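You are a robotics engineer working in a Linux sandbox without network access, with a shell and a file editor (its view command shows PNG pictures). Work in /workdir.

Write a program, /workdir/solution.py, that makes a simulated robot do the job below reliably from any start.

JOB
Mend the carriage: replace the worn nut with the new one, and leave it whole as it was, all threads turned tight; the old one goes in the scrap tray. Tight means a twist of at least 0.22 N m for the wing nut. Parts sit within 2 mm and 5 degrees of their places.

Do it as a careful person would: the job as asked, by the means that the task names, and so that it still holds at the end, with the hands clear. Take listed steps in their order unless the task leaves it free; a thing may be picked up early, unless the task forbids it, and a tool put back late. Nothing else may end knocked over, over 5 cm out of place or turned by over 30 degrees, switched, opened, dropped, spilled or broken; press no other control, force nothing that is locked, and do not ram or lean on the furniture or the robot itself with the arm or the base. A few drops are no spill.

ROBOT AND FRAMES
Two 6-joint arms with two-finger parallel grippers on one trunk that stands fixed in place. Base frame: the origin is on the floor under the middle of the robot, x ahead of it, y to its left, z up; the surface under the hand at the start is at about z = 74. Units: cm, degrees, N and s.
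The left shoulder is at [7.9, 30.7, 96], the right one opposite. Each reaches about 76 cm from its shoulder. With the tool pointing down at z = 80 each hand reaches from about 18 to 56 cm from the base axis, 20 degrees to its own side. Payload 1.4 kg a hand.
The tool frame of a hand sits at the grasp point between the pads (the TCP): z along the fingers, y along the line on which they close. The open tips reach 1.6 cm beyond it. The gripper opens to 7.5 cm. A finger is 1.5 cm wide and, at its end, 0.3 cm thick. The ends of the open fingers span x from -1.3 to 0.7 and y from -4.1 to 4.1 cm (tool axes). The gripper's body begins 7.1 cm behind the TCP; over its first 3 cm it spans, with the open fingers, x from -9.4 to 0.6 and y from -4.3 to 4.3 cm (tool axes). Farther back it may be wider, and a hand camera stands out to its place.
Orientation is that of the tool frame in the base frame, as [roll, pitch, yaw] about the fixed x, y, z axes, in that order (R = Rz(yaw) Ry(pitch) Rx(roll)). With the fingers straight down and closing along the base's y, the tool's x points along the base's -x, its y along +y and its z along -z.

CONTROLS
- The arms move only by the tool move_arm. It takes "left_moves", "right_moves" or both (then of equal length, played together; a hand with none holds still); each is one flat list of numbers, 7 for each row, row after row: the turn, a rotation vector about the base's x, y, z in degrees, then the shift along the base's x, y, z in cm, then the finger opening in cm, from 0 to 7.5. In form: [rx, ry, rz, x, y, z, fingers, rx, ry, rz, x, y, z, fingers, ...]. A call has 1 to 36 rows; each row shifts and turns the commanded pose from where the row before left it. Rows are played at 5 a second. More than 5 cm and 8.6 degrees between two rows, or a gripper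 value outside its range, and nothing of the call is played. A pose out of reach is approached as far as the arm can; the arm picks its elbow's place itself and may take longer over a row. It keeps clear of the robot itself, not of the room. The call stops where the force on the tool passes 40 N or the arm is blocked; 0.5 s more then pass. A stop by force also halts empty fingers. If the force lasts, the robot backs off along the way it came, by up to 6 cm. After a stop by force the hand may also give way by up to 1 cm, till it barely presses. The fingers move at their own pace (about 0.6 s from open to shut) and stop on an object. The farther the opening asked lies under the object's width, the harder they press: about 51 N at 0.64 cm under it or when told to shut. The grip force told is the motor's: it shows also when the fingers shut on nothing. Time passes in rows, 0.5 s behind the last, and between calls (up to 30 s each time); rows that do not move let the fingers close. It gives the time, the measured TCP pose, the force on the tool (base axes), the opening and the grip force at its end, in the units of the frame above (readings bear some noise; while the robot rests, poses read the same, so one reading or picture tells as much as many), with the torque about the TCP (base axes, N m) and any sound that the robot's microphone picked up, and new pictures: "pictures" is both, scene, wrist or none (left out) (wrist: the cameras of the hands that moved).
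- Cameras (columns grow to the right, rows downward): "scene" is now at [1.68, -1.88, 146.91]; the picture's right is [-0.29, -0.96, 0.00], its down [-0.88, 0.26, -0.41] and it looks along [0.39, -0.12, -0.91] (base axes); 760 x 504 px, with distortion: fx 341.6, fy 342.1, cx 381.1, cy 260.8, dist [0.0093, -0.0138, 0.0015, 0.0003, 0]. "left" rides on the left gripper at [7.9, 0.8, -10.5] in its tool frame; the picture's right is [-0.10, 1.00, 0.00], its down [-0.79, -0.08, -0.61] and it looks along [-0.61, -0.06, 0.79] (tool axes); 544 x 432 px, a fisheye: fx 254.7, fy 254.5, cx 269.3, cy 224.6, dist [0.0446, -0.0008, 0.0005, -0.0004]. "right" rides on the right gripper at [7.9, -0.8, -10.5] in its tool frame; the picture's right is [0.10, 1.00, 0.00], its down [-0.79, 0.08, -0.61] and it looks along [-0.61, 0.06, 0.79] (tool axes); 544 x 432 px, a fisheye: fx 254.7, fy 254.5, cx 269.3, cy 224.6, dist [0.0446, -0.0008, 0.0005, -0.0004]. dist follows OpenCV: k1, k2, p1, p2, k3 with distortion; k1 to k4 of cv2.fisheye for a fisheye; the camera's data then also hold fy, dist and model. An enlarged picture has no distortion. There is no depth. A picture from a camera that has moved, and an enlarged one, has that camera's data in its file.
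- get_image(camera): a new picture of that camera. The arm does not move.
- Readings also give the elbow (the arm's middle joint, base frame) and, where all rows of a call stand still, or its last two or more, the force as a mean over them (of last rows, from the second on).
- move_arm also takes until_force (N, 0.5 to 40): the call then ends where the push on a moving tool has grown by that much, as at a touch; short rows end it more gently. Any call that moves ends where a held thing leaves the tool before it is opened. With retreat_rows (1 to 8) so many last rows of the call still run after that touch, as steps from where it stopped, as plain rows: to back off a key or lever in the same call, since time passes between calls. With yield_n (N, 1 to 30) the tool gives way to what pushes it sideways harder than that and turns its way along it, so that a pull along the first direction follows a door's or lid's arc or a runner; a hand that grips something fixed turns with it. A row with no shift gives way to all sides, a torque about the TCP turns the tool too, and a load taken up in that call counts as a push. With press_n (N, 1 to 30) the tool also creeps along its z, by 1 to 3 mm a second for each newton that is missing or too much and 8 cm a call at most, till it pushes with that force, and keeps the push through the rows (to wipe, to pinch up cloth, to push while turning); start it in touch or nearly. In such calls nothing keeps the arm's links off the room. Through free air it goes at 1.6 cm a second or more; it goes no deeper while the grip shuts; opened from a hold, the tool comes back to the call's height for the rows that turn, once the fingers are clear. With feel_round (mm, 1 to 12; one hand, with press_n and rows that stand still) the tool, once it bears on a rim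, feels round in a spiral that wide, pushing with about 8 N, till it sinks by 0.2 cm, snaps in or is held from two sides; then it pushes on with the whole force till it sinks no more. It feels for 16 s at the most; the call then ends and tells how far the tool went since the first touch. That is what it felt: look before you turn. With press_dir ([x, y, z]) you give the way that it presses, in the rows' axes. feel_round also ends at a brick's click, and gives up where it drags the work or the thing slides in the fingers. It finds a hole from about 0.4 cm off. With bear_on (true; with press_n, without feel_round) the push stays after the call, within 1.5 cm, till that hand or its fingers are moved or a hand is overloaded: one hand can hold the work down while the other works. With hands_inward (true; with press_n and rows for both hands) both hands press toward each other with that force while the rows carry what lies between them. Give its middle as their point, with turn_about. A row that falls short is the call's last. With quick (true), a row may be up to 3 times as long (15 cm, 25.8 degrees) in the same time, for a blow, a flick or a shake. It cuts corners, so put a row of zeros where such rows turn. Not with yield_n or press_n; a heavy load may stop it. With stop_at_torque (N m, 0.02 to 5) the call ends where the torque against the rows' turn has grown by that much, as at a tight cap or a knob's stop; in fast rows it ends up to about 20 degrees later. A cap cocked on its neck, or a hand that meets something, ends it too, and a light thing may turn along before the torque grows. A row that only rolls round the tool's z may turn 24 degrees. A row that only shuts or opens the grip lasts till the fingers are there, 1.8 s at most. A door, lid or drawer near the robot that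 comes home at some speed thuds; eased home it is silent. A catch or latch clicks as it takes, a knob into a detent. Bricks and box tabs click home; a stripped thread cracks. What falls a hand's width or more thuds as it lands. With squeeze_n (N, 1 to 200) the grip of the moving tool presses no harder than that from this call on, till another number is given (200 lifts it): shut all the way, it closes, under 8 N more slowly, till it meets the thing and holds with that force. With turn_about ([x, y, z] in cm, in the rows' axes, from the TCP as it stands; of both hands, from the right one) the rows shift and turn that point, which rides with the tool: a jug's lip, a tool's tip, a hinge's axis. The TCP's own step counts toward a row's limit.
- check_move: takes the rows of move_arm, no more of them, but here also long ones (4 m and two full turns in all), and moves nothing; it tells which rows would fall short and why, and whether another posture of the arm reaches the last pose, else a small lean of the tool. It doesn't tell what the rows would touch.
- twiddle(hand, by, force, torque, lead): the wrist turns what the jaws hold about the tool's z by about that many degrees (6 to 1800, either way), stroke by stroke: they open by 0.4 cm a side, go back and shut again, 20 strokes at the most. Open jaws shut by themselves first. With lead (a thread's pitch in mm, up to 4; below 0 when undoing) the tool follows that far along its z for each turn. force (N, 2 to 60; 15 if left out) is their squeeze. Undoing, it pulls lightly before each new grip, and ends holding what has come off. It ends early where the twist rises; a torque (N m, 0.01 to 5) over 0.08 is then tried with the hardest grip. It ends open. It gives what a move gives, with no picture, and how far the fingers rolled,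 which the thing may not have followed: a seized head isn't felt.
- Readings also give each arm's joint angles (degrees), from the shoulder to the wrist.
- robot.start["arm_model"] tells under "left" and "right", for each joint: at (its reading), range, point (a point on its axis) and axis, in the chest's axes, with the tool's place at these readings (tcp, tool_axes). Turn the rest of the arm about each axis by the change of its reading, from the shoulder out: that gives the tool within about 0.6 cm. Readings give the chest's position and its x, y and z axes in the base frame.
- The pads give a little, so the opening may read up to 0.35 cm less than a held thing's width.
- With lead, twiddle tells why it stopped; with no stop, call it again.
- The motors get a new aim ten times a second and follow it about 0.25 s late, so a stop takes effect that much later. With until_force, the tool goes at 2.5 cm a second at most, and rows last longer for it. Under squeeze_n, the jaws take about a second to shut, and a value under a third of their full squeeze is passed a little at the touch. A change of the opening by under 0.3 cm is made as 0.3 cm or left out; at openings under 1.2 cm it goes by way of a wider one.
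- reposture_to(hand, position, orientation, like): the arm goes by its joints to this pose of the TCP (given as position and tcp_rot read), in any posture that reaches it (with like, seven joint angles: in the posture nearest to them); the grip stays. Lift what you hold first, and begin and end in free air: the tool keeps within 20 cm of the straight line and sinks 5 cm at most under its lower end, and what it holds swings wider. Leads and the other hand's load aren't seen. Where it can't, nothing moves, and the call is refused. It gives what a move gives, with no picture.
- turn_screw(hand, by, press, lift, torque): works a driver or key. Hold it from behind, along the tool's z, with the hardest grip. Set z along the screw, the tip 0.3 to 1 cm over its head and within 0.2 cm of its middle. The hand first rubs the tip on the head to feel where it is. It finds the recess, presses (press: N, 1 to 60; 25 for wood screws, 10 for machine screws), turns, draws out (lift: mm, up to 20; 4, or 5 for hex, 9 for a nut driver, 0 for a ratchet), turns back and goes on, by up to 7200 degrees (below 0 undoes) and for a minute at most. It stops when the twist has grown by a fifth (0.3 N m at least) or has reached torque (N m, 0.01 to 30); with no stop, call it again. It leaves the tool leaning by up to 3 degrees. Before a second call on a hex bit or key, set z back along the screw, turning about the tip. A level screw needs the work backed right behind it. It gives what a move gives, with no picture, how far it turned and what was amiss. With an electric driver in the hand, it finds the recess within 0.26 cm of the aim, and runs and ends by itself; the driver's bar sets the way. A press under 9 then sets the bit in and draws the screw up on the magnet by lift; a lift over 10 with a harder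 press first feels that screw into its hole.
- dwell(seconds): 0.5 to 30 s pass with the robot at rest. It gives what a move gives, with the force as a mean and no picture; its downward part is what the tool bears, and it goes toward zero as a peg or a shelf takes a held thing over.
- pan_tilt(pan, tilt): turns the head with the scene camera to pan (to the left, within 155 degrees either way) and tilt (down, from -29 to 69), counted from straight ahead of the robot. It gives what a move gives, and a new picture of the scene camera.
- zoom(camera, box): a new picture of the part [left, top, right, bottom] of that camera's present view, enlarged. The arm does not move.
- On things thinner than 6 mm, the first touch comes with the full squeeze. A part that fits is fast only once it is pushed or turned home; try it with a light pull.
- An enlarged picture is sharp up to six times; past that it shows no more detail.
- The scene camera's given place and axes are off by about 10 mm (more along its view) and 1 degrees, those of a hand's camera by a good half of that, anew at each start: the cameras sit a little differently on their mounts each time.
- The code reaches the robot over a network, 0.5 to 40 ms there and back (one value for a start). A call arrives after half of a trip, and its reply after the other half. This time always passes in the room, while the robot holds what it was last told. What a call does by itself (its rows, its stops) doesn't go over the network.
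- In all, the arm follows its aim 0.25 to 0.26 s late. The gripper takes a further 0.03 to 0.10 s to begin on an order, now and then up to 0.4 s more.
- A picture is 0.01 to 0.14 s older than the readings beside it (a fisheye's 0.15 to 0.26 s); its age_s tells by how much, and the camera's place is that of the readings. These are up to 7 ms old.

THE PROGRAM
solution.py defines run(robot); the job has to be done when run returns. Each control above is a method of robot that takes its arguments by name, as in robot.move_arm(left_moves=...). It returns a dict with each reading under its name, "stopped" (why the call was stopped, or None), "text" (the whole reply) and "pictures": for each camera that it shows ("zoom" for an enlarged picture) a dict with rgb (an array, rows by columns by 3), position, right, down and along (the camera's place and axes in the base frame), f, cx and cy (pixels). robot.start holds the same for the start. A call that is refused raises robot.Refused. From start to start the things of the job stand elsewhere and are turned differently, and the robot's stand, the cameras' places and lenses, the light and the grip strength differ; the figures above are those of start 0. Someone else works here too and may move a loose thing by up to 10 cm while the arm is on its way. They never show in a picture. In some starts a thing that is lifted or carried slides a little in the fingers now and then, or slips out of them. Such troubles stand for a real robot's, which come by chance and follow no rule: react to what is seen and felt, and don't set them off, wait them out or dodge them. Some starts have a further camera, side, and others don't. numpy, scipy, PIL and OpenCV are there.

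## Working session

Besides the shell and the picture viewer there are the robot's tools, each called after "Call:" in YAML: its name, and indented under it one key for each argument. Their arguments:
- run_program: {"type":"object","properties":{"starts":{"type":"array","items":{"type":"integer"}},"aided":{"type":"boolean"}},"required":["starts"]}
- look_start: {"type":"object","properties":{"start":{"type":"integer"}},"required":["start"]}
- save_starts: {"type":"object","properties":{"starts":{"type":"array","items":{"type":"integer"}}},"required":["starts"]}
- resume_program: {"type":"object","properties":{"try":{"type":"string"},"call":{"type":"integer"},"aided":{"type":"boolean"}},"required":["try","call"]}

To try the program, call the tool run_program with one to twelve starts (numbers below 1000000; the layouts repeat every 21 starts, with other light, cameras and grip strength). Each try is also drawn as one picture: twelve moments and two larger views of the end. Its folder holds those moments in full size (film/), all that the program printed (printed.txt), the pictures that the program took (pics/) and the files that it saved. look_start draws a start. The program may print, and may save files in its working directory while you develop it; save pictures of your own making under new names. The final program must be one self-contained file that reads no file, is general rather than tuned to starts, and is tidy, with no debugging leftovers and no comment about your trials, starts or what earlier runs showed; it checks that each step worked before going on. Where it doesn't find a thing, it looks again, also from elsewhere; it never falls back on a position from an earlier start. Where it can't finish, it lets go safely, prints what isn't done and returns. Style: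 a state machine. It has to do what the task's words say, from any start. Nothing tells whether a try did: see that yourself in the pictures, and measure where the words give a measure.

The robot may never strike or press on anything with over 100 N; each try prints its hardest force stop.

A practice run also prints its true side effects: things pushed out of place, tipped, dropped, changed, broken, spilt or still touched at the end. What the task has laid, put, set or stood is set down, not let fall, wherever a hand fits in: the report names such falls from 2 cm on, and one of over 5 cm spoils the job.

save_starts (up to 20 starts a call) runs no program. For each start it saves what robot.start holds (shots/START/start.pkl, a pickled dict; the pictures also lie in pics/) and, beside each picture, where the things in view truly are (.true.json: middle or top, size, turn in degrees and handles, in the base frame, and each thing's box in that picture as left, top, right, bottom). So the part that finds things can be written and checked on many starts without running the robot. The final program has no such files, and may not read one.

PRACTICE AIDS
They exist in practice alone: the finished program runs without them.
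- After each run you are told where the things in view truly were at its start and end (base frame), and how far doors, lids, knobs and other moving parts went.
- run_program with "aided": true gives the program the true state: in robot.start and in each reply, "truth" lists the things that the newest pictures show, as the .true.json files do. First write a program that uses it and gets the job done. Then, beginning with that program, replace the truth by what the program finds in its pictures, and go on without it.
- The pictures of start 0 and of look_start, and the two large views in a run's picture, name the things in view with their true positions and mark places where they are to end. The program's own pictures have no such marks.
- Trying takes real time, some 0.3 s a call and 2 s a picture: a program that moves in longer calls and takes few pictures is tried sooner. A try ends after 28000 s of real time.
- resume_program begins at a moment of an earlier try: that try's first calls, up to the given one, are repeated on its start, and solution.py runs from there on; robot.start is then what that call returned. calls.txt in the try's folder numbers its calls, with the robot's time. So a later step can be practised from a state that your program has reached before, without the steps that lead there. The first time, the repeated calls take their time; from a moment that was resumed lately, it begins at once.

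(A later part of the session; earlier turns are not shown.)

```bash
cd /workdir/dev; cat p5_bench.py
```

```text
# ---------------------------------------------------------------- the things on the table

TABLE = 74.
TRUNK = 18.         # the robot's own body reaches this far forward
CELL = .25
GRID = np.stack(np.meshgrid(np.arange(TRUNK, 80, CELL), np.arange(-62, 56, CELL), indexing='ij'), -1)
UPRIGHT = spread(1.5, 1.5, 5, .5, .5, .5)
ANYHOW = spread(6, 6, 6, .5, .5, .5)
ON_STUD = spread(1.5, 1.5, 10, .05, .05, .3)


def on_grid(layer, points):
    index = np.round((points[..., :2] - GRID[0, 0]) / CELL).astype(int)
    return layer[tuple(np.moveaxis(np.clip(index, 0, np.array(layer.shape) - 1), -1, 0))]


def chart(view, camera, height):
    """Blueness and lightness of a level plane as the picture shows it, the table's being 1."""
    X = carry(inv(camera), np.dstack([GRID, np.full(GRID.shape[:2], TABLE + height)]))
    red, green, blue = np.moveaxis(view.colours(view.project(X)), -1, 0)
    seen = view.shows(X) & (red + green + blue > 30) & (norm(X, axis=-1) < 3 * (camera[2, 3] - TABLE))
    blueness = (blue - red) / (blue + red + 1)
    table = seen & (blueness > .12)
    if not table.any():
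        raise Setback('the table is not in view')
    return [np.where(seen, layer / np.median(layer[table]), np.nan) for layer in (blueness, green)]


def patches(mask, low, high):
    """Connected parts of a chart's mask whose area lies between low and high."""
    count, labels, stats, _ = cv2.connectedComponentsWithStats(mask.astype(np.uint8))
    return [labels == i for i in range(1, count) if low < stats[i, cv2.CC_STAT_AREA] * CELL ** 2 < high]


class Thing:
    """A thing rests at a pose, rides in a hand at an offset, or is lost."""

    def __init__(self, name, shape):
        self.name, self.shape = name, shape
        self.rest, self.holder, self.offset, self.gap, self.lost = None, None, None, None, True

    @property
    def pose(self):
        return self.holder.hand @ self.offset if self.holder else self.rest

    def lay(self, M):
        if self.holder:
            self.holder.load = None
        self.rest, self.holder, self.lost = M, None, False

    def ride(self, arm):
        """The closing fingers have centred the thing and squared it to their pads."""
        offset = inv(arm.hand) @ self.pose
        middle, square = carry(offset, (0, 0, self.shape.grip_height)), np.zeros(3)
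        if self.shape.grip_yaw is not None and arm.width > self.shape.grip_width - .5:
            across = (offset @ turn(z=self.shape.grip_yaw))[:3, 1]
            square = np.degrees(np.cross(across * np.sign(across[1]), (0, 1, 0)))
        self.offset = pose(middle * (1, 0, 1)) @ turn(*square) @ pose(-middle) @ offset
        self.holder, self.gap, arm.load = arm, arm.width, self

    def corners(self, margin=0.):
        a, b, height = self.shape.size
        return np.array(list(product((-a - margin, a + margin), (-b - margin, 0, b + margin), (0, height))))

    def grasp(self, M, yaw, lean, deeper=0.):
        """The tool's pose for a grip on this thing standing at M."""
        height = self.shape.grip_height - deeper + .5 * np.sin(np.radians(lean))
        return tool_at(carry(M, (0, 0, height)), yaw, lean) @ shift(-.1, 0, -1.6)

    @property
    def opening(self):
        return self.shape.grip_width + 1.6


class Bench:
    """What the hands' cameras have shown of the table and the things on it."""

    def __init__(self):
        self.carriage, self.tray = Thing('carriage', WHOLE_CARRIAGE), Thing('scrap tray', TRAY)
        self.plate = Thing('keeper plate', PLATE)
        self.worn, self.new = Thing('worn nut', WORN_NUT), Thing('new nut', NEW_NUT)
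        self.wings = [Thing('wing nut', WING_NUT) for _ in STUDS]
        self.things = [self.carriage, self.tray, self.plate, self.worn, self.new, *self.wings]
        self.free = np.zeros(GRID.shape[:2], bool)
        self.white = self.free.copy()
        self.leaflet = np.zeros(self.free.shape)

    def seat(self, thing):
        """Where a part belongs on the carriage."""
        if thing in self.wings:
            return self.carriage.pose @ shift(0, STUDS[self.wings.index(thing)], WING_SEAT)
        return self.carriage.pose @ shift(z=PLATE_SEAT if thing is self.plate else NUT_SEAT)

    def height(self, thing):
        return thing.pose[2, 3] - self.seat(thing)[2, 3]

    def is_over_seat(self, thing, within=1.):
        return not thing.lost and norm((thing.pose - self.seat(thing))[:2, 3]) < within

    def is_seated(self, thing):
        return self.is_over_seat(thing, .25) and self.height(thing) < .25 and tilt(thing.pose) < 3

    def is_scrapped(self):
        if self.worn.lost or self.tray.lost:
            return False
        return np.abs((inv(self.tray.pose) @ self.worn.pose)[:3, 3]).max() < 4.5

    def others(self, thing):
        return [other for other in self.things if other is not thing and not other.lost]

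    def heights(self, points, margin, but=None):
        """How high the things reach under these points."""
        top = np.where(points[..., 0] < TRUNK, 25, on_grid(self.leaflet, points)) + TABLE
        for thing in self.others(but):
            if not thing.holder:
                X = carry(inv(flat(thing.pose, 0)), points)
                for S in thing.shape.solids:
                    inside = (X @ S[:-2, :3].T + S[:-2, 3]).max(-1) < margin
                    top = np.maximum(top, inside * (thing.pose[2, 3] - S[-2, 3]))
        return top

    def map(self, arm, view):
        """Note the bare table, and the leaflet as a slope that rises from its front edge."""
        blueness, lightness = chart(view, arm.camera, 0)
        self.free |= blueness > .75
        self.white |= (np.abs(blueness) < .5) & (lightness > 1.4) & (GRID[..., 0] > 30)
        outline = np.zeros(self.free.shape, np.uint8)
        for patch in patches(self.white & ~self.free, 25, np.inf):
            cv2.fillConvexPoly(outline, cv2.convexHull(cv2.findNonZero(patch.astype(np.uint8))), 1)
        outline = cv2.dilate(outline & ~self.free, cv2.getStructuringElement(cv2.MORPH_ELLIPSE, (15, 15)))
        self.leaflet = outline * np.minimum(2 + 2.75 * CELL * np.cumsum(outline, axis=0), 27)

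    def sight(self, arm, thing, guesses, offsets, doubt, view=None):
        """Fit the thing's edges near one of the guessed poses, moved by one of the offsets."""
        doffsets = offsets  # DEV
        step = max(np.diff(np.unique(offsets)).max(initial=0), .05)
        if view is None:
            reach = np.abs(offsets).max()
            view = arm.zoom(np.vstack([carry(M, thing.corners(reach)) for M in guesses]), 10)
        to_camera = inv(arm.camera)
        blockers = placed(hand_solids(arm.width), inv(arm.mount))
        for other in self.others(thing):
            blockers += placed(other.shape.solids, to_camera @ other.pose)
        gap = float(np.clip(.7 * step * view.f[0] / norm((to_camera @ guesses[0])[:3, 3]), 2, 8))
        model, offsets = thing.shape.edges, offsets @ to_camera[:3, :3].T
        best = fit(view, to_camera @ guesses[0], model, doubt, (10, 6, 4, 3, 3), blockers)
        starts = [to_camera @ M for M in guesses]
        for _ in range(1 + (thing is self.new)):
            if best.share > .92 and best.count >= 50:
                break
            for M in scan(view, starts, offsets, model, gap, blockers, keep=3):
                match = fit(view, M, model, doubt, (round(3 * gap) + 2, round(1.5 * gap) + 2, 4, 3, 3), blockers)
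                best = max(best, match, key=lambda match: match.count * match.share)
            starts, offsets = [best.M @ turn(z=angle) for angle in sweep(90, 6)], lattice(.05, .05, .05, .05)
        dsight(self, arm, thing, guesses, doffsets, doubt, view, best)  # DEV
        return best if best.share > .72 and best.count >= 30 else None

    def see_carriage(self, arm, view=None):
        """Correct the arm's filter by the carriage, if enough of it is in view."""
        C = self.carriage.pose
        X = carry(inv(arm.camera) @ C, self.carriage.corners())
        shown = arm.lens.shows(X).sum()
        eye = (inv(C) @ arm.camera)[:3, 3]
        if shown < 4 or norm(eye) > 48 or eye[2] < WING_SEAT + .35 * norm(eye[:2]):
            return False
        match = self.sight(arm, self.carriage, [C], lattice(.2, .8, .8), UPRIGHT, view)
        if shown >= 8 and not (match and match.share > .8):
            guesses = [C @ shift(z=z) @ turn(z=angle) for z in (0, -1, 1) for angle in (0, -4, 4)]
            match = self.sight(arm, self.carriage, guesses, lattice(.4, 3.2, 3.2), spread(3, 3, 5, 1, 1, 1))
            match = match if match and match.count > 80 else None
        elif match and norm((arm.camera @ match.M - C)[:3, 3]) > 1.5:
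            match = None
        if match:
            arm.learn(C, match)
        return bool(match)

    def cover(self, covered):
        """Count the plate's outline among the carriage's edges while it lies on its seat."""
        self.carriage.shape = BARE_CARRIAGE
        if covered:
            plate = flat(inv(self.carriage.pose) @ self.plate.pose, PLATE_SEAT)
            self.carriage.shape = replace(BARE_CARRIAGE, edges=partial(whole_carriage_edges, plate=plate))

    def accept_standing(self, arm, thing, match, z):
        """Take a match for the thing standing upright at height z, if it is one."""
        if not match or tilt(arm.camera @ match.M) > 6 or abs((arm.camera @ match.M)[2, 3] - z) > 1.2:
            return False
        arm.learn(flat(arm.camera @ match.M, z), match, loose=True)
        thing.lay(flat(arm.camera @ match.M, z))
        return True

    def see_standing(self, arm, thing):
        guesses = [thing.pose @ turn(z=angle) for angle in sweep(8, 8)]
        match = self.sight(arm, thing, guesses, lattice(.1, 1, 1), UPRIGHT)
        return self.accept_standing(arm, thing, match, thing.pose[2, 3])

    def see_near_seat(self, arm, thing, rise):
        """Measure a part that lies on the carriage, up to rise over its seat."""
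        low = flat(thing.pose, self.seat(thing)[2, 3] + rise / 2)
        match = self.sight(arm, thing, [low @ turn(z=angle) for angle in sweep(5, 5)],
                           lattice(.1, .3, .3, rise / 2), UPRIGHT)
        if match:
            thing.lay(arm.camera @ match.M)
        return bool(match)

    def see_on_stud(self, arm, wing):
        """Measure a wing nut's angle and height on its stud."""
        seat = self.seat(wing)
        view = arm.zoom(carry(seat, lattice(4, 4, 4)), 25)
        self.see_carriage(arm, view)
        guesses = [seat @ shift(z=.4) @ turn(z=angle) for angle in range(0, 180, 6)]
        for play in (0, .16):
            match = self.sight(arm, wing, guesses, lattice(.08, play, play, .56), ON_STUD, view)
            if match:
                wing.lay(arm.camera @ match.M)
                return True
        return False

    def see_plate_again(self, arm):
        """The plate may have shifted within its play."""
        self.cover(False)
        if self.see_carriage(arm):
            self.see_near_seat(arm, self.plate, .2)
        self.cover(True)

    def see_held(self, arm):
        """Measure how the load sits in the fingers."""
        thing, grip = arm.load, arm.hand @ shift(z=1.2)
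        for turns, reach in ((sweep(12, 4), .6), (sweep(40, 5), 1.2)):
            guesses = [grip @ turn(y=angle) @ inv(grip) @ thing.pose for angle in turns]
            match = self.sight(arm, thing, guesses, lattice(.1, reach, 0, reach) @ arm.hand[:3, :3].T, ANYHOW)
            if match:
                thing.offset = arm.mount @ match.M
                return True
        return False

    def candidates(self, arm, thing, view):
        """Places of the patches of colour that may be this thing."""
        shape = thing.shape
        mask = chart(view, arm.camera, WING_SEAT if thing is self.carriage else shape.size[2] / 2)[0] < shape.tint
        places = [np.r_[GRID[patch].mean(0), TABLE] for patch in patches(mask, shape.area / 4, shape.area * 2.5)]
        if thing is not self.carriage:
            places = [p for p in places if self.heights(p, .3, thing) < TABLE + 1]
        last = arm.hand if thing.pose is None else thing.pose
        return sorted(places, key=lambda p: norm(p - last[:3, 3]))[:4]

    def spot(self, arm, thing, view):
        """Search a wide picture for a loose thing on the table."""
        step, reach = (.4, 3.2) if thing.shape.area > 50 else (.15, 1.5)
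        for place in self.candidates(arm, thing, view):
            guesses = [pose(place) @ turn(z=angle) for angle in range(0, 180, 10)]
            match = self.sight(arm, thing, guesses, lattice(step, reach, reach), UPRIGHT)
            if self.accept_standing(arm, thing, match, TABLE):
                return True
        return False

    def spot_carriage(self, arm, view):
        """Search a wide picture for the carriage while the camera's pose is still rough."""
        eye = arm.camera[:3, 3]
        for place in self.candidates(arm, self.carriage, view):
            guesses = [pose(eye + scale * (place - eye)) @ turn(z=angle)
                       for scale in (1, .9, 1.1) for angle in range(-90, 90, 6)]
            match = self.sight(arm, self.carriage, guesses, lattice(.6, 4.2, 4.2), spread(4, 4, 5, 3, 3, 3))
            if match and match.count > 80 and tilt(arm.camera @ match.M) < 12:
                if self.carriage.lost:
                    self.carriage.lay(flat(arm.camera @ match.M, TABLE))
                    for part in (self.plate, self.worn, *self.wings):
                        part.lay(self.seat(part))
                flip = round(heading(inv(self.carriage.pose) @ arm.camera @ match.M) / 180) * 180
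                arm.learn(self.carriage.pose @ turn(z=flip), match)
                return True
        return False
```

```bash
cd /workdir/dev; cat p6_job.py
```

```text
# ---------------------------------------------------------------- choosing and making moves

YAWS = np.arange(-135, 136, 7.5)
LEANS = (12, 18, 24, 30, 36, 42, 48)
HOVER = 3.5
DOWN = np.array([0, 0, 0, 0, 0, -1.])
NO_WAY = 100.
FULL_SQUEEZE = 200
LOOKOUTS = [  # x, y (to the arm's own side), z, yaw, lean, opening
    (37, 12, 96, -10, 18, 7.5), (36, 28, 96, -10, 22, 2.5), (31, 24, 95, -20, 0, 5), (35, 0, 95, -30, 10, 6.5),
    (42, 20, 94, 20, 25, 3.5), (34, 38, 94, 15, 10, 7), (44, 6, 94, -40, 25, 4.5), (27, 10, 94, -50, 0, 3)]


@dataclass
class Plan:
    cost: float
    arm: Arm
    lean: float
    yaw: float      # of the tool as it takes the thing
    goal: np.ndarray


class Handler:
    """Finds, picks, carries and puts things with either arm."""

    def __init__(self, robot):
        self.arms = [Arm(robot, side) for side in ('left', 'right')]
        self.bench = Bench()

    def travel(self, arm, goal, opening=None):
        """Go to a pose low over the things, with the other arm out of the way."""
        for other in self.arms:
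            if other is not arm:
                self.withdraw(other)
        self.skim(arm, goal, opening)

    def withdraw(self, arm):
        if not arm.resting:
            self.skim(arm, tool_at((30, arm.sign * 40, TABLE + 22)))
            arm.resting = True

    def skim(self, arm, goal, opening=None):
        points = hand_points(max(arm.width, opening or 0))
        room, step = 3., 3.5
        if arm.load:
            points = np.r_[points, carry(arm.load.offset, lattice(2, *arm.load.shape.size[:2]))]
            room, step = 1.4, 2.
        routes, length = [], norm(arm.miss(goal)[3:5]) + 1
        for detour in (0, 5, 10) if length > 20 else (0,):
            path = np.array([arm.hand] + between(arm.hand, goal, step * length / (length + detour)))
            path[:, 0, 3] -= detour * np.sin(np.linspace(0, np.pi, len(path)))
            X = np.array([carry(H, points) for H in path])
            lift = np.maximum((self.bench.heights(X, 2.) + room - X[..., 2]).max(1), 0)
            path[:, 2, 3] = np.maximum(path[:, 2, 3], maximum_filter1d((path[:, 2, 3] + lift) * (lift > 0), 3))
            routes.append((lift.max() + 2 * lift.mean() + .2 * detour, detour, path))
        path = min(routes)[2]
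        if path[0, 2, 3] > arm.hand[2, 3] + .3:
            arm.glide(path[0])
        lag = (arm.lag if arm.load else arm.lasting_lag) + DOWN * np.clip(arm.lag[5], 0, .8)
        arm.follow([blend(path[0], path[1], .4), *path[1:-1], blend(path[-2], path[-1], .6), path[-1]], lag, opening,
                   step + .5)
        if abs(arm.miss(goal)[5]) > .8:
            arm.glide(goal)

    def costs(self, arm, thing, M, lean, hover=HOVER):
        """How awkward a grip on the thing at M is, for each of the tool's yaws."""
        costs = np.full(len(YAWS), NO_WAY)
        offset = M[:2, 3] - arm.chain.points[0, :2]
        if norm(offset) > 75:
            return costs
        ahead = np.degrees(np.arctan2(offset[1], offset[0]))
        poses = [thing.grasp(M, yaw, lean) for yaw in YAWS]
        X = np.array([carry(H, hand_points(thing.opening)) for H in poses])
        room = X[..., 2] - self.bench.heights(X, .8, thing)
        room = np.minimum(room[:, :4].min(1) + 2.5, room[:, 4:].min(1))
        first = np.argmin(np.abs(YAWS - ahead))
        for indices in (range(first, len(YAWS)), range(first, -1, -1)):
            q = arm.chain.home
            for i in indices:
                q, slack = arm.slack(poses[i], q)
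                if slack > 2:
                    slack = min(slack, arm.slack(shift(z=hover) @ poses[i], q)[1] + 1.5)
                if slack < -8:
                    break
                if slack > 2 and room[i] > 1.2:
                    costs[i] = lean / 12 + abs(YAWS[i] - ahead) / 120 + 8 / slack + max(0, 2.4 - room[i])
        return costs

    def best_put(self, costs, M, yaw, goal, any_heading):
        """Cost and pose for putting down at goal what stands at M and is gripped at this yaw."""
        needed = wrap(heading(goal) - heading(M), 180)
        turns = YAWS - yaw if any_heading else needed + np.array([-180, 0, 180])
        total = np.interp(yaw + turns, YAWS, costs, NO_WAY, NO_WAY) + np.abs(turns) / 180
        return total.min(), pose(goal[:3, 3]) @ turn(z=heading(M) + turns[total.argmin()])

    def plan(self, thing, goal, any_heading):
        """The best way for one arm to take a thing to goal, or None."""
        M, plans = thing.pose, []
        yaws = YAWS
        if thing.shape.grip_yaw is not None:
            yaws = wrap(heading(M) + thing.shape.grip_yaw, 180) + np.array([-180, 0, 180])
        for lean, arm in product(LEANS, self.arms):
            if plans and min(plan.cost for plan in plans) < lean / 6 + .5:
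                break
            takes = np.interp(yaws, YAWS, self.costs(arm, thing, M, lean), NO_WAY, NO_WAY)
            if takes.min() < 10:
                puts = self.costs(arm, thing, goal, lean)
                for yaw, take in zip(yaws, takes):
                    put, end = self.best_put(puts, M, yaw, goal, any_heading)
                    if max(take, put) < 10:
                        plans.append(Plan(take + put, arm, lean, yaw, end))
        return min(plans, key=lambda plan: plan.cost, default=None)

    def spots(self, thing, near):
        """Bare places on the table, with room for the fingers, nearest first."""
        bench = self.bench
        a, b = thing.shape.size[:2] if thing is bench.plate else (2.5, 2.5)
        R = flat(bench.carriage.pose, 0)[:3, :3]
        places = lattice(1.5, 12, 33) + (38, 0, TABLE)
        places = places[on_grid(bench.free, places[:, None] + lattice(1, a + 1, b + 1) @ R.T).all(1)]
        around = lattice(1.5, a + 2.5, b + 1.5) @ R.T
        places = places[(bench.heights(places[:, None] + around, 1.2, thing) < TABLE + .1).all(1)]
        spots = []
        for place in sorted(places, key=lambda p: norm(p[:2] - near[:2])):
            if len(spots) < 10 and all(norm(place - spot[:3, 3]) > 4 for spot in spots):
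                spots.append(pose(place, R))
        return spots

    def look_out(self, arm, x, y, z, yaw, lean, opening):
        self.travel(arm, tool_at((x, arm.sign * y, z), arm.sign * yaw, lean), opening)
        return arm.look()

    def look_at(self, thing, aside=0., yaw=0.):
        """Point the nearer hand's camera at the thing's last place."""
        x, y = thing.pose[:2, 3]
        arm, x = self.arms[int(y < 0)], np.clip(x, 32, 52)
        self.travel(arm, tool_at((x - 2, y + arm.sign * aside, TABLE + 16), arm.sign * yaw, x - 28), 7.5)
        self.bench.see_carriage(arm)
        return arm

    def find(self, thing):
        """Look for a lost thing: first round its last place, then all over the table."""
        for aside, yaw in ((0, 0), (5, -35), (-5, 25)) if thing.pose is not None else ():
            arm = self.look_at(thing, aside, yaw)
            if self.bench.spot(arm, thing, arm.look()):
                return
        for arm, lookout in product(self.arms, LOOKOUTS):
            view = self.look_out(arm, *lookout)
            self.bench.see_carriage(arm)
            if self.bench.spot(arm, thing, view):
                return
        raise Setback(f'the {thing.name} was not found')

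    def close_on(self, arm, width, squeeze=FULL_SQUEEZE):
        """Shut the fingers; True if they stop on something this wide."""
        arm.grip(0, squeeze_n=squeeze)
        if arm.width > width + .25:
            arm.grip(0)
        return abs(arm.width - width + .1) < .35

    def check_load(self, arm):
        thing = arm.load
        if arm.width < thing.gap - .7:
            thing.lay(thing.pose)
            thing.lost = True
            raise Setback(f'the {thing.name} slipped out of the fingers')

    def pick(self, thing, plan):
        arm, bench = plan.arm, self.bench
        start = thing.pose

        def grasp():
            turned = 0 if thing.shape.grip_yaw is None else heading(inv(start) @ thing.pose)
            return thing.grasp(thing.pose, plan.yaw + turned, plan.lean)

        def look():
            bench.see_carriage(arm)
            on_carriage = bench.is_over_seat(thing)
            if not (bench.see_near_seat(arm, thing, 1.) if on_carriage else bench.see_standing(arm, thing)):
                thing.lost = not on_carriage
                raise Setback(f'the {thing.name} is not where it was')

        self.travel(arm, shift(z=HOVER) @ grasp(), thing.opening)
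        look()
        arm.glide(shift(z=.4) @ grasp())
        look()
        for higher in (0, .15, .3):
            arm.settle(shift(z=higher) @ grasp())
            if self.close_on(arm, thing.shape.grip_width):
                thing.ride(arm)
                return self.lift_clear(arm)
            arm.grip(thing.opening)
            look()
        raise Setback(f'the grip on the {thing.name} missed')

    def lift_clear(self, arm):
        """Raise the load straight off whatever passes through it."""
        thing, bench = arm.load, self.bench
        clear = thing.pose[2, 3] + .6
        if bench.is_over_seat(thing):
            clear = bench.seat(thing)[2, 3] + self.entry(thing) + .4
        if thing.pose[2, 3] < clear:
            arm.creep(shift(z=clear - thing.pose[2, 3]) @ arm.hand, .8, 3.)
        self.check_load(arm)
        if not bench.see_held(arm) or thing.pose[2, 3] < clear - .4:
            raise Setback(f'the {thing.name} did not come up with the hand')

    def entry(self, thing):
        """The height over its seat at which a part first meets the carriage."""
        if thing in self.bench.wings:
            return STUD_TOP - WING_SEAT
        return NUT_SEAT + NEW_NUT.size[2] - PLATE_SEAT if thing is self.bench.plate else PLATE_SEAT - NUT_SEAT

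    def bring(self, arm, goal, over):
        self.travel(arm, shift(z=over) @ goal @ inv(arm.load.offset))
        self.check_load(arm)
        self.bench.see_carriage(arm)

    def release(self, arm, M):
        thing = arm.load
        arm.grip(thing.opening)
        thing.lay(M)
        arm.lift(HOVER)
        self.bench.see_carriage(arm)

    def set_down(self, arm, goal):
        """Stand the load on a level surface."""
        thing = arm.load
        self.bench.see_held(arm)
        H = goal @ inv(thing.offset)
        arm.glide(shift(z=.3) @ H)
        arm.creep(shift(z=-.3) @ H, .4, .7)
        self.bench.see_held(arm)
        if min(thing.pose[2, 3], carry(arm.hand, hand_points(arm.width))[:, 2].min()) > goal[2, 3] + .6:
            raise Setback(f'the {thing.name} met something on its way down')
        self.release(arm, flat(thing.pose, goal[2, 3]))
        if not self.bench.see_standing(arm, thing):
            thing.lost = True

    def slide_in(self, arm, target):
        """Slide the load towards the target under a light push, until it sinks."""
        level = arm.hand[2, 3]
        for _ in range(8):
            across = np.clip((target - arm.load.pose)[:2, 3], -.15, .15)
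            arm.nudge(*[np.r_[0, 0, 0, across, -.1] / 3] * 3)
            if arm.hand[2, 3] < level - .25:
                return

    def insert(self, arm, goal):
        """Lower the load onto its seat; the nut, which has no lead-in, is tipped into a corner of its pocket."""
        thing, bench = arm.load, self.bench
        entry, home = self.entry(thing), THREAD if thing in bench.wings else 0

        def hand_for(M, height):
            self.check_load(arm)
            bench.see_carriage(arm)
            if not bench.see_held(arm):
                raise Setback(f'the {thing.name} is not seen in the fingers')
            dinsert(bench, arm, thing, goal)  # DEV
            return shift(z=height) @ M @ inv(thing.offset)

        self.bring(arm, goal, entry + 1.5)
        x, y = np.sign((inv(goal) @ arm.hand)[:2, 2]) * (thing is bench.new)
        tipped = goal @ shift(-.18 * x, -.18 * y) @ turn(-4.5 * y, 4.5 * x)
        for _ in range(6):
            arm.glide(hand_for(tipped, entry + .7))
            arm.settle(hand_for(tipped, entry + .5), .07, .3, 5)
            arm.creep(hand_for(tipped, home - .15), .3, .6)
            for sticks in range(3):
                H = hand_for(goal, home - .15)
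                if bench.height(thing) < home + min(.45, (entry - home) * .55):
                    if tilt(thing.pose) > 3:
                        arm.glide(H)
                    return self.release(arm, flat(thing.pose, goal[2, 3] + home))
                if sticks < 2:
                    self.slide_in(arm, goal @ shift(.15 * x, .15 * y))
                    arm.creep(H, .3, .5)
            self.lift_clear(arm)
        raise Setback(f'the {thing.name} does not go in')

    def set_aside(self, arm):
        """Stand the load on the nearest bare place."""
        thing = arm.load
        lean = np.degrees(np.arccos(-(inv(thing.offset))[2, 2]))
        for spot in self.spots(thing, thing.pose[:3, 3]):
            cost, goal = self.best_put(self.costs(arm, thing, spot, lean), thing.pose, yaw_of(arm.hand), spot,
                                       thing is not self.bench.plate)
            if cost < 10:
                self.bring(arm, goal, 1.4)
                return self.set_down(arm, goal)
        raise Setback(f'there is no room for the {thing.name}')

    def park(self, thing, near):
        """Move a thing to a bare place near this point."""
        for spot in self.spots(thing, near):
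            plan = self.plan(thing, spot, thing is not self.bench.plate)
            if plan:
                self.pick(thing, plan)
                self.bring(plan.arm, plan.goal, 1.4)
                return self.set_down(plan.arm, plan.goal)
        raise Setback(f'the {thing.name} cannot be reached')

    def fetch(self, thing, goal, any_heading):
        """Pick a thing up so that it can be put at goal, by way of the table's middle if need be."""
        for _ in range(2):
            if thing.lost:
                self.find(thing)
            plan = self.plan(thing, goal, any_heading)
            dplan(thing, plan)  # DEV
            if plan and plan.lean <= 36:
                self.pick(thing, plan)
                return plan
            self.park(thing, np.array([40., 0]))
        raise Setback(f'the {thing.name} cannot be brought to its place')
```

```bash
cd /workdir/dev; cat p7_states.py; cat dbg.py tail.py x2.py x3.py build.py lib.py s.sh
```

```text
# ---------------------------------------------------------------- turning a wing nut

HUB_WIDTH = 1.7
STROKE_SQUEEZE = 30
WINDOWS = {97.5: 0, 105: .4, 180: 2.5}      # spans of yaw for quarter or half turns, and their worth
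TIGHT = .38         # N m; the margin over the job's 0.22 covers the friction in the reading


class Turner:
    """Turns a wing nut on its stud, stroke by stroke, within the yaws that an arm can reach."""

    def __init__(self, handler, wing):
        self.handler, self.bench, self.wing = handler, handler.bench, wing
        options = []
        for arm, lean in product(handler.arms, (18, 24, 30, 36)):
            costs = handler.costs(arm, wing, self.bench.seat(wing), lean, hover=1.8)
            for (i, low), (j, high) in product(enumerate(YAWS), repeat=2):
                if high - low in WINDOWS and costs[i:j + 1].max() < 10:
                    score = WINDOWS[high - low] - costs[i:j + 1].mean() - costs[i:j + 1].max() / 2
                    options.append((score, arm, lean, low, high))
        if not options:
            raise Setback('a wing nut is out of reach')
        _, self.arm, self.lean, self.low, self.high = max(options, key=lambda option: option[0])
        self.yaw, self.lag, self.by_tips = (self.low + self.high) / 2, np.zeros(6), True
        dwindow(self)  # DEV

    @property
    def height(self):
        return self.bench.height(self.wing)

    def poses(self, end, step):
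        """Tool poses round the stud, up to this yaw."""
        M = shift(z=self.height) @ self.bench.seat(self.wing)
        yaws = np.linspace(self.yaw, end, int(abs(end - self.yaw) / step) + 2)[1:]
        self.yaw = end
        return [self.wing.grasp(M, yaw, self.lean, 0 if self.by_tips else .35) for yaw in yaws]

    def look(self):
        for _ in range(3):
            if self.bench.see_on_stud(self.arm, self.wing):
                return
            self.arm.grip(self.arm.opening)
            self.bench.see_carriage(self.arm)
        raise Setback('a wing nut is not seen on its stud')

    def approach(self):
        """Bring the open fingers down round the wing nut."""
        self.handler.travel(self.arm, shift(z=HOVER) @ self.poses(self.yaw, 1)[0], self.wing.opening)
        self.bench.see_carriage(self.arm)
        self.bench.see_plate_again(self.arm)
        self.look()
        self.arm.glide(self.poses(self.yaw, 1)[0])

    def grip(self, way, squeeze):
        """Swing the open fingers back as far as they can take the wing tips or, in a narrow window, the hub."""
        arm, wing = self.arm, self.wing
        period = 180 if self.high - self.low >= 180 else 90
        start = self.low if way > 0 else self.high
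        for _ in range(3):
            yaw = start + way * ((way * (heading(wing.pose) - start) + 4) % period - 4)
            self.by_tips = abs(wrap(heading(wing.pose) - yaw, 180)) < 45
            if abs(yaw - self.yaw) > 6:
                poses = self.poses(yaw, 14)
                arm.follow(poses + poses[-1:], arm.lasting_lag, swing=17, quick=True)
            self.look()
            if abs(wrap(heading(wing.pose) - self.yaw, 90)) < 6:
                break
        self.by_tips = abs(wrap(heading(wing.pose) - self.yaw, 180)) < 45
        arm.settle(self.poses(self.yaw + wrap(heading(wing.pose) - self.yaw, 90), 90)[0], .15, .2, 4)
        self.lag = arm.lasting_lag
        if not self.handler.close_on(arm, wing.shape.grip_width if self.by_tips else HUB_WIDTH, squeeze):
            raise Setback('the grip on a wing nut missed')
        dstroke(self)  # DEV

    def turn_to(self, yaw, press=0., torque=TIGHT):
        """Turn the gripped wing nut, unless the twist grows by this torque first."""
        before = self.yaw
        try:
            self.arm.follow(self.poses(yaw, 7.6), self.lag - DOWN * press, stop_at_torque=torque)
        except Setback:
            self.yaw, self.lag = yaw_of(self.arm.hand), np.zeros(6)
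        self.wing.lay(shift(z=(self.yaw - before) * PITCH / 360) @ spin(self.wing.pose, self.yaw - before))

    def comes_off(self):
        """Pull lightly; the hand goes back down if the thread still holds."""
        arm, before, lag = self.arm, self.arm.hand, self.arm.lag
        self.wing.ride(arm)
        resting = self.wing.pose
        arm.lift(2.3)
        rise = arm.hand[2, 3] - before[2, 3]
        dtug(arm, before)  # DEV
        if rise > 1.1 or rise > .5 and self.bench.see_held(arm) and self.wing.pose[2, 3] > resting[2, 3] + .35:
            return True
        self.wing.lay(resting)
        arm.follow([shift(z=z) @ before for z in (1.8, 1.2, .6, .2, 0)], lag)
        return False

    def undo(self):
        """Turn the wing nut off its stud; it ends in the hand."""
        arm = self.arm
        self.approach()
        turning = False
        for _ in range(45):
            seated, nearly_off = self.height < .1, self.height > THREAD - .17
            self.grip(1, FULL_SQUEEZE if seated else STROKE_SQUEEZE)
            off = nearly_off and not turning and self.comes_off()
            if not off:
                self.turn_to(self.high, .25 * nearly_off, 2 * TIGHT if seated else TIGHT)
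                turning = self.yaw == self.high
                off = nearly_off and self.by_tips and self.comes_off()
            if off:
                arm.grip(0, squeeze_n=FULL_SQUEEZE)
                return self.handler.lift_clear(arm)
            arm.grip(self.wing.opening)
        raise Setback('a wing nut does not come off')

    def is_tight(self):
        """Turn on in small steps until the twist rises."""
        twists = [self.arm.torque[2]]
        while self.yaw > self.low and twists[-1] < TIGHT and len(twists) < 45:
            self.turn_to(max(self.low, self.yaw - (4 if twists[-1] > .12 else 7)), torque=2 * TIGHT)
            twists.append(self.arm.torque[2])
        dtwists(self, twists)  # DEV
        return twists[-1] >= TIGHT

    def do_up(self):
        """Run the wing nut down its stud and tighten it; False if it binds or does not take the thread."""
        arm, wing = self.arm, self.wing
        self.approach()
        expected = self.height
        while self.height < expected + 4 * PITCH:
            self.grip(-1, FULL_SQUEEZE if self.height < .2 else STROKE_SQUEEZE)
            start, free = self.yaw, (self.height - .03) / PITCH * 360
            if free > 10:
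                self.turn_to(max(self.low, self.yaw - free), .35 * (self.height > THREAD - .15))
            tight = self.is_tight()
            arm.grip(wing.opening)
            expected -= max(start - self.yaw, 30) * PITCH / 360
            if tight:
                self.look()
                break
        arm.lift(HOVER)
        return tight and self.height < .3


# ---------------------------------------------------------------- the job

class Job(Handler):
    """Each state does one step, checks it and names the next one."""

    def __init__(self, robot):
        super().__init__(robot)
        self.tight = [False, False]

    def survey(self):
        bench = self.bench
        for arm in self.arms:
            for count, lookout in enumerate(LOOKOUTS):
                if count >= 3 and arm.calibrations >= 2 and arm.sightings >= 2:
                    break
                view = self.look_out(arm, *lookout)
                arm.calibrate()
                if arm.sightings and bench.see_carriage(arm) or bench.spot_carriage(arm, view):
                    bench.map(arm, view)
                    for thing in (bench.new, bench.tray):
                        if thing.lost:
                            bench.spot(arm, thing, view)
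            if not (arm.calibrations and arm.sightings):
                raise Setback('the carriage was not found')
        for thing in (bench.new, bench.tray):
            if thing.lost:
                self.find(thing)
        return 'take_off_wing_nuts'

    def take_off_wing_nuts(self):
        for wing in self.bench.wings:
            if self.bench.is_over_seat(wing):
                turner = Turner(self, wing)
                turner.undo()
                self.set_aside(turner.arm)
        return 'take_off_plate'

    def take_off_plate(self):
        bench = self.bench
        bench.cover(False)
        if bench.is_over_seat(bench.plate):
            self.park(bench.plate, bench.plate.pose[:3, 3])
        return 'scrap_worn_nut'

    def scrap_worn_nut(self):
        bench = self.bench
        for thing in (bench.tray, bench.worn):
            if thing.lost:
                self.find(thing)
        if not bench.is_scrapped():
            before = bench.tray.pose
            plan = self.fetch(bench.worn, before @ shift(z=TRAY_FLOOR), True)
            self.bring(plan.arm, plan.goal, 4)
            if not bench.see_standing(plan.arm, bench.tray):
                bench.tray.lost = True
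                raise Setback('the scrap tray is not where it was')
            self.set_down(plan.arm, bench.tray.pose @ inv(before) @ plan.goal)
            if not bench.is_scrapped():
                raise Setback('the worn nut is not seen in the scrap tray')
        return 'seat_new_nut'

    def put_on_seat(self, thing):
        bench = self.bench
        if not bench.is_seated(thing):
            plan = self.fetch(thing, bench.seat(thing), False)
            self.insert(plan.arm, plan.goal)
            if not (bench.see_near_seat(plan.arm, thing, 1.) and bench.is_seated(thing)):
                raise Setback(f'the {thing.name} does not sit in its place')

    def seat_new_nut(self):
        self.put_on_seat(self.bench.new)
        return 'put_on_plate'

    def put_on_plate(self):
        self.put_on_seat(self.bench.plate)
        self.bench.cover(True)
        return 'put_on_wing_nuts'

    def put_on_wing_nuts(self):
        bench = self.bench
        for i, wing in enumerate(bench.wings):
            if not bench.is_over_seat(wing):
                plan = self.fetch(wing, shift(z=THREAD) @ bench.seat(wing), True)
                self.insert(plan.arm, shift(z=-THREAD) @ plan.goal)
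            if not self.tight[i]:
                dstate(self, 'put_on_wing_nuts')  # DEV
                turner = Turner(self, wing)
                self.tight[i] = turner.do_up()
                if not self.tight[i]:
                    turner.undo()
                    raise Setback('a wing nut did not run down its stud')
        return 'check_scrap_tray'

    def check_scrap_tray(self):
        bench = self.bench
        arm = self.look_at(bench.worn)
        bench.tray.lost = not bench.see_standing(arm, bench.tray)
        bench.worn.lost = not bench.see_standing(arm, bench.worn)
        return 'clear_hands' if bench.is_scrapped() else 'scrap_worn_nut'

    def clear_hands(self):
        for arm in self.arms:
            self.withdraw(arm)
        return 'done'

    def recover(self):
        """Empty the hands after a setback, and lift them clear."""
        for arm in self.arms:
            if arm.resting:
                continue
            thing = arm.load
            if thing and arm.width > thing.gap - .7 and self.bench.see_held(arm):
                self.lift_clear(arm)
                self.set_aside(arm)
                continue
            if thing:
                thing.lay(thing.pose)
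                thing.lost = True
            arm.grip(min(arm.width + 1.6, 7.5) if arm.opening == 0 else arm.opening)
            arm.lift(HOVER)
            self.bench.see_carriage(arm)
            if thing and norm((thing.pose - self.bench.seat(thing))[:2, 3]) < 1.5:
                thing.lay(flat(thing.pose, 0) @ shift(z=self.bench.seat(thing)[2, 3]))
                thing.lost = not self.bench.see_near_seat(arm, thing, 1.)


MOST_SETBACKS = 12


def run(robot):
    job, state, setbacks, shaken = Job(robot), 'survey', 0, False
    job, state = dresume(job, state)  # DEV
    while state != 'done' and setbacks < MOST_SETBACKS:
        try:
            if shaken:
                job.recover()
                shaken = False
            dstate(job, state)  # DEV
            state = getattr(job, state)()
        except (Setback, robot.Refused) as trouble:
            print(f'{state}: {trouble}')
            setbacks, shaken = setbacks + 1, True
            dsetback(job, setbacks)  # DEV
    dextra(job)  # DEV


import pickle, time, os, traceback, sys
from PIL import Image
np.set_printoptions(precision=2, suppress=True, linewidth=190)
SIGHTS=[];RESUME=None;DR=[None]
class Rec:
    def __init__(s,robot):
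        s.r=robot;s.start=robot.start;s.Refused=robot.Refused;s.log=[];s.n=0;s.last=robot.start;s.truth={};s.npic=0;s.base=0
        s.keep('start',{},robot.start)
    def keep(s,name,kw,r):
        c=dict(r);c['pictures']={k:{a:b for a,b in p.items() if a!='rgb'} for k,p in (r.get('pictures') or {}).items()}
        s.log.append((name,kw,c));s.t=r.get('time_s',getattr(s,'__dict__').get('t',0))
        if r.get('truth'): s.truth=r['truth']
        for l in r['text'].split('\n'):
            if name=='move_arm' and not l.startswith(('left','right','chest','head','time','truth')): log('   #',s.n,l[:200])
    def __getattr__(s,name):
        def call(**kw):
            r=getattr(s.r,name)(**kw);s.n+=1;s.keep(name,kw,r);return r
        return call
    def save(s):
        pickle.dump(s.log,open('log.pkl','wb'));pickle.dump(SIGHTS,open('sights.pkl','wb'))
def dtruth(name,near=None):
    T=[t for t in DR[0].truth if t['name']==name and 'centre' in t] if DR[0] else []
    if near is not None: T=sorted(T,key=lambda t:norm(np.array(t['centre'][:2])-near[:2,3]))[:1]
    return [(t['centre'],t['yaw'],t['tilt']) for t in T]
def dp(M): return f"{M[:3,3]} h{heading(M):.1f} t{tilt(M):.1f}"
def dsight(bench,arm,thing,guesses,offsets,doubt,view,best):
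    if not DR[0]: return
    n=DR[0].n
    SIGHTS.append(dict(n=n,side=arm.side,thing=bench.things.index(thing),guesses=guesses,offsets=offsets,doubt=doubt,hand=arm.hand,mount=arm.mount,width=arm.width,
        poses=[None if t.lost else t.pose for t in bench.things],bare=cshape(bench),M=best and best.M,count=best and best.count,share=best and best.share,held=thing.holder is not None))
    if not best.count: log(f'  [{n}] {thing.name}: nothing');return
    W=arm.camera@best.M;C=bench.carriage.pose
    if thing is bench.carriage and C is not None:
        d=untwist(inv(C)@W)
        if best.share<.85 or norm(d[3:])>.25 or best.count<45: log(f'  [{n}] {arm.side[0]} carriage {best.count} {best.share:.2f} off {d}')
    else: log(f"  [{n}] {arm.side[0]} {thing.name} {best.count} {best.share:.2f} {dp(W if C is None else inv(C)@W)}",f"held, slid {untwist(inv(thing.pose)@W)}" if thing.holder else '',dtruth(thing.name,W))
def cshape(b):
    sh=b.carriage.shape
    return True if sh is BARE_CARRIAGE else False if sh is WHOLE_CARRIAGE else sh.edges.keywords['plate']
def setshape(b,c): b.carriage.shape=BARE_CARRIAGE if c is True else WHOLE_CARRIAGE if c is False else replace(BARE_CARRIAGE,edges=partial(whole_carriage_edges,plate=c))
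def dplan(thing,plan): log('PLAN',thing.name,plan and (round(float(plan.cost),2),plan.arm.side,plan.lean,round(plan.yaw),dp(plan.goal)))
def dwindow(w): log('WINDOW',w.arm.side,w.lean,w.low,w.high)
def dstroke(t): log(f"    grip yaw {t.yaw:.0f} {'tips' if t.by_tips else 'hub'} w {t.arm.width} h {t.height:.3f} lag {t.lag[3:]} t {DR[0].t}")
def dtug(arm,before): log(f'    [{DR[0].n}] tug {arm.hand[2,3]-before[2,3]:.2f} F',arm.reply[arm.side+'_wrist_force'])
def dtwists(t,tw): log('    twists',round(t.yaw),t.arm.width,' '.join(f'{x*100:.0f}' for x in tw))
def dinsert(bench,arm,thing,goal): log(f'  [{DR[0].n}] INSERT',thing.name,untwist(inv(goal)@thing.pose),'lag',(arm.reading-arm.aim)[:3,3],'F',arm.reply[arm.side+'_wrist_force'],dtruth(thing.name,thing.pose))
MAXSET=[12]
def dsetback(job,n):
    log('  TB',' < '.join(f.name for f in traceback.extract_tb(sys.exc_info()[2])[::-1]));print('  at call',DR[0].n)
    if n>=MAXSET[0]: raise SystemError('stop')
def log(*a):
    with open('detail.txt','a') as f: _print(*a,file=f)
_print=print
def print(*a): log(*a);_print(*a)
def dstate(job,state):
    r=DR[0];log('STATE',state,'call',r.n+getattr(r,'base',0),'t',r.t,'cpu',round(time.process_time()))
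    b=job.bench
    D=dict(state=state,arms=[{k:v for k,v in a.__dict__.items() if k not in('robot','chain','lens','load','reply')} for a in job.arms],things=[(t.rest,t.lost) for t in b.things],
        job={k:v for k,v in job.__dict__.items() if k not in('arms','bench')},maps=(b.free,b.white,b.leaflet),bare=cshape(b),start=r.start)
    pickle.dump(D,open(f'state_{r.n+getattr(r,"base",0)}.pkl','wb'))
def dresume(job,state):
    if not RESUME: return job,state
    D=DR[0].D
    for a,d in zip(job.arms,D['arms']): a.__dict__.update(d)
    b=job.bench;job.__dict__.update(D['job'])
    for t,(rest,lost) in zip(b.things,D['things']): t.rest,t.lost=rest,lost
    b.free,b.white,b.leaflet=D['maps']
    setshape(b,D['bare'])
    return job,D['state']
def dextra(job): pass


_run=run
def run(robot):
    r=DR[0]=Rec(robot)
    if RESUME:
        r.D=pickle.load(open(f'/workdir/runs/{RESUME[0]}/state_{RESUME[1]}.pkl','rb'));r.start=r.D['start'];r.base=RESUME[1]
    try: _run(r)
    except SystemError: print('STOPPED')
    except Exception: print(traceback.format_exc()[-900:])
    finally: r.save()
MAXSET[0]=4
MAXSET[0]=1
def _exp(self):
    bench=self.bench;wing=bench.wings[0]
    t=Turner(self,wing);arm=t.arm
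    def show(s): print(s,DR[0].n,round(t.yaw),arm.width,arm.torque[2],arm.reply['left_wrist_force'],arm.hand[:3,3],dtruth('wing nut',wing.pose))
    t.approach();t.grip(1,200)
    show('gripped')
    H=arm.hand;lag=arm.lag
    arm.lift(2.3);show('pulled')
    if arm.hand[2,3]>H[2,3]+1.2: return 'done'
    t.turn_to(t.yaw+7.5,-1.5);show('ccw pulling')
    t.turn_to(t.yaw+7.5,-1.5);show('ccw pulling')
    t.turn_to(t.yaw-15,0);show('back')
    arm.grip(wing.opening);t.grip(-1,30)
    t.turn_to(t.yaw-45,0.3);show('cw')
    for k in range(9):
        t.turn_to(t.yaw+7.5,0);show('ccw')
        if arm.torque[2]<-.3: break
    arm.lift(2.3);show('pulled')
    return 'done'
Job.take_off_wing_nuts=_exp
import sys,re
parts=''.join(open(f'/workdir/dev/{p}.py').read() for p in('p1_geom','p2_vision','p3_models','p4_arm','p5_bench','p6_job','p7_states'))
if sys.argv[1:2]==['final']:
    out=''.join(l for l in parts.splitlines(True) if '# DEV' not in l)
else:
    out=parts+open('/workdir/dev/dbg.py').read()
    for a in sys.argv[1:]:
        if a.endswith('.py'): out+=open('/workdir/dev/'+a).read()
        else: r,n=a.split(':');out+=f'RESUME=({r!r},{n})\n'
    out+=open('/workdir/dev/tail.py').read()
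open('/workdir/solution.py','w').write(out);compile(out,'solution.py','exec')
import json,os,glob
for _f in ('p1_geom','p2_vision','p3_models','p4_arm','p5_bench','p6_job','p7_states','dbg'):
    exec(open(os.path.dirname(os.path.abspath(__file__))+'/'+_f+'.py').read())
def load(f):
    d=json.load(open(f.replace('.png','.json')));d['rgb']=np.array(Image.open(f).convert('RGB'))
    v=View(d);v.T=pose(d['position'],rot(rotvec(np.c_[d['right'],d['down'],d['along']])));return v
def plane(v,M,A,u,w,eu,ew,k=100,grid=.5):
    us=np.arange(eu[0],eu[1],1/k);ws=np.arange(ew[1],ew[0],-1/k)
    X=np.array(A)+us[None,:,None]*np.array(u)+ws[:,None,None]*np.array(w)
    im=np.clip(v.colours(v.project(carry(M,X))),0,255).astype(np.uint8)
    if grid:
        for i,x in enumerate(us):
            if abs(wrap(x,grid))<.5/k: im[::4,i]=(0,255,0) if abs(x)>1e-3 else (255,255,0)
        for i,x in enumerate(ws):
            if abs(wrap(x,grid))<.5/k: im[i,::4]=(0,255,0) if abs(x)>1e-3 else (255,255,0)
    return im
def overlay(m,k=1):
    v,P,good=m.debug;im=cv2.resize(v.rgb.astype(np.uint8),None,fx=k,fy=k,interpolation=cv2.INTER_CUBIC)
    for u,g in zip(v.project(carry(m.M,P)),good): cv2.circle(im,tuple(((u+.5)*k-.5).round().astype(int)),1,(0,255,0) if g else (255,0,255),-1)
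    return im
def sheet(ims,cols,name='/workdir/pics/m.png'):
    h=max(i.shape[0] for i in ims);w=max(i.shape[1] for i in ims);W=np.zeros((h*((len(ims)+cols-1)//cols),w*cols,3),np.uint8)
    for k,i in enumerate(ims): W[k//cols*h:k//cols*h+i.shape[0],k%cols*w:k%cols*w+i.shape[1]]=i
    Image.fromarray(W).save(name)
def getlog(run):
    d=glob.glob('/workdir/runs/'+run)[0]
    log=pickle.load(open(d+'/log.pkl','rb'))
    fs=sorted(f for f in glob.glob(d+'/pics/*.png') if not os.path.basename(f).startswith('000'))
    for k,p in log[0][2]['pictures'].items():
        f=f'{d}/pics/000_{k}.png'
        if os.path.exists(f): p['file']=f
    need=sum(len(r['pictures']) for n,kw,r in log[1:]);fs=fs[len(fs)-need:]
    for n,kw,r in log[1:]:
        for k,p in sorted(r['pictures'].items()):
            f=fs.pop(0);assert f.endswith(k+'.png'),(f,k);p['file']=f
    return log
def pic(p): return dict(p,rgb=np.array(Image.open(p['file']).convert('RGB')))
class Fake:
    def __init__(s,log): s.start=dict(log[0][2],pictures={k:pic(p) for k,p in log[0][2]['pictures'].items()})
print=_print
#!/bin/bash
# s.sh RUN from to : detail lines between call numbers
awk -v a=$2 -v b=$3 '{if(match($0,/\[[0-9]+\]/)){n=substr($0,RSTART+1,RLENGTH-2)+0} if(n>=a&&n<=b)print}' ../runs/$1/detail.txt | grep -v "^ *File\|^    [a-z]*[_.(= ].*(\|Traceback\|^ *[~^]\|^$\|run_path" | cut -c1-${4:-170}
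```

```bash
cd /workdir/dev; python3 build.py x2.py && mkdir -p bak/028 && cp p?_*.py bak/028/
```

```text
(no output)
```

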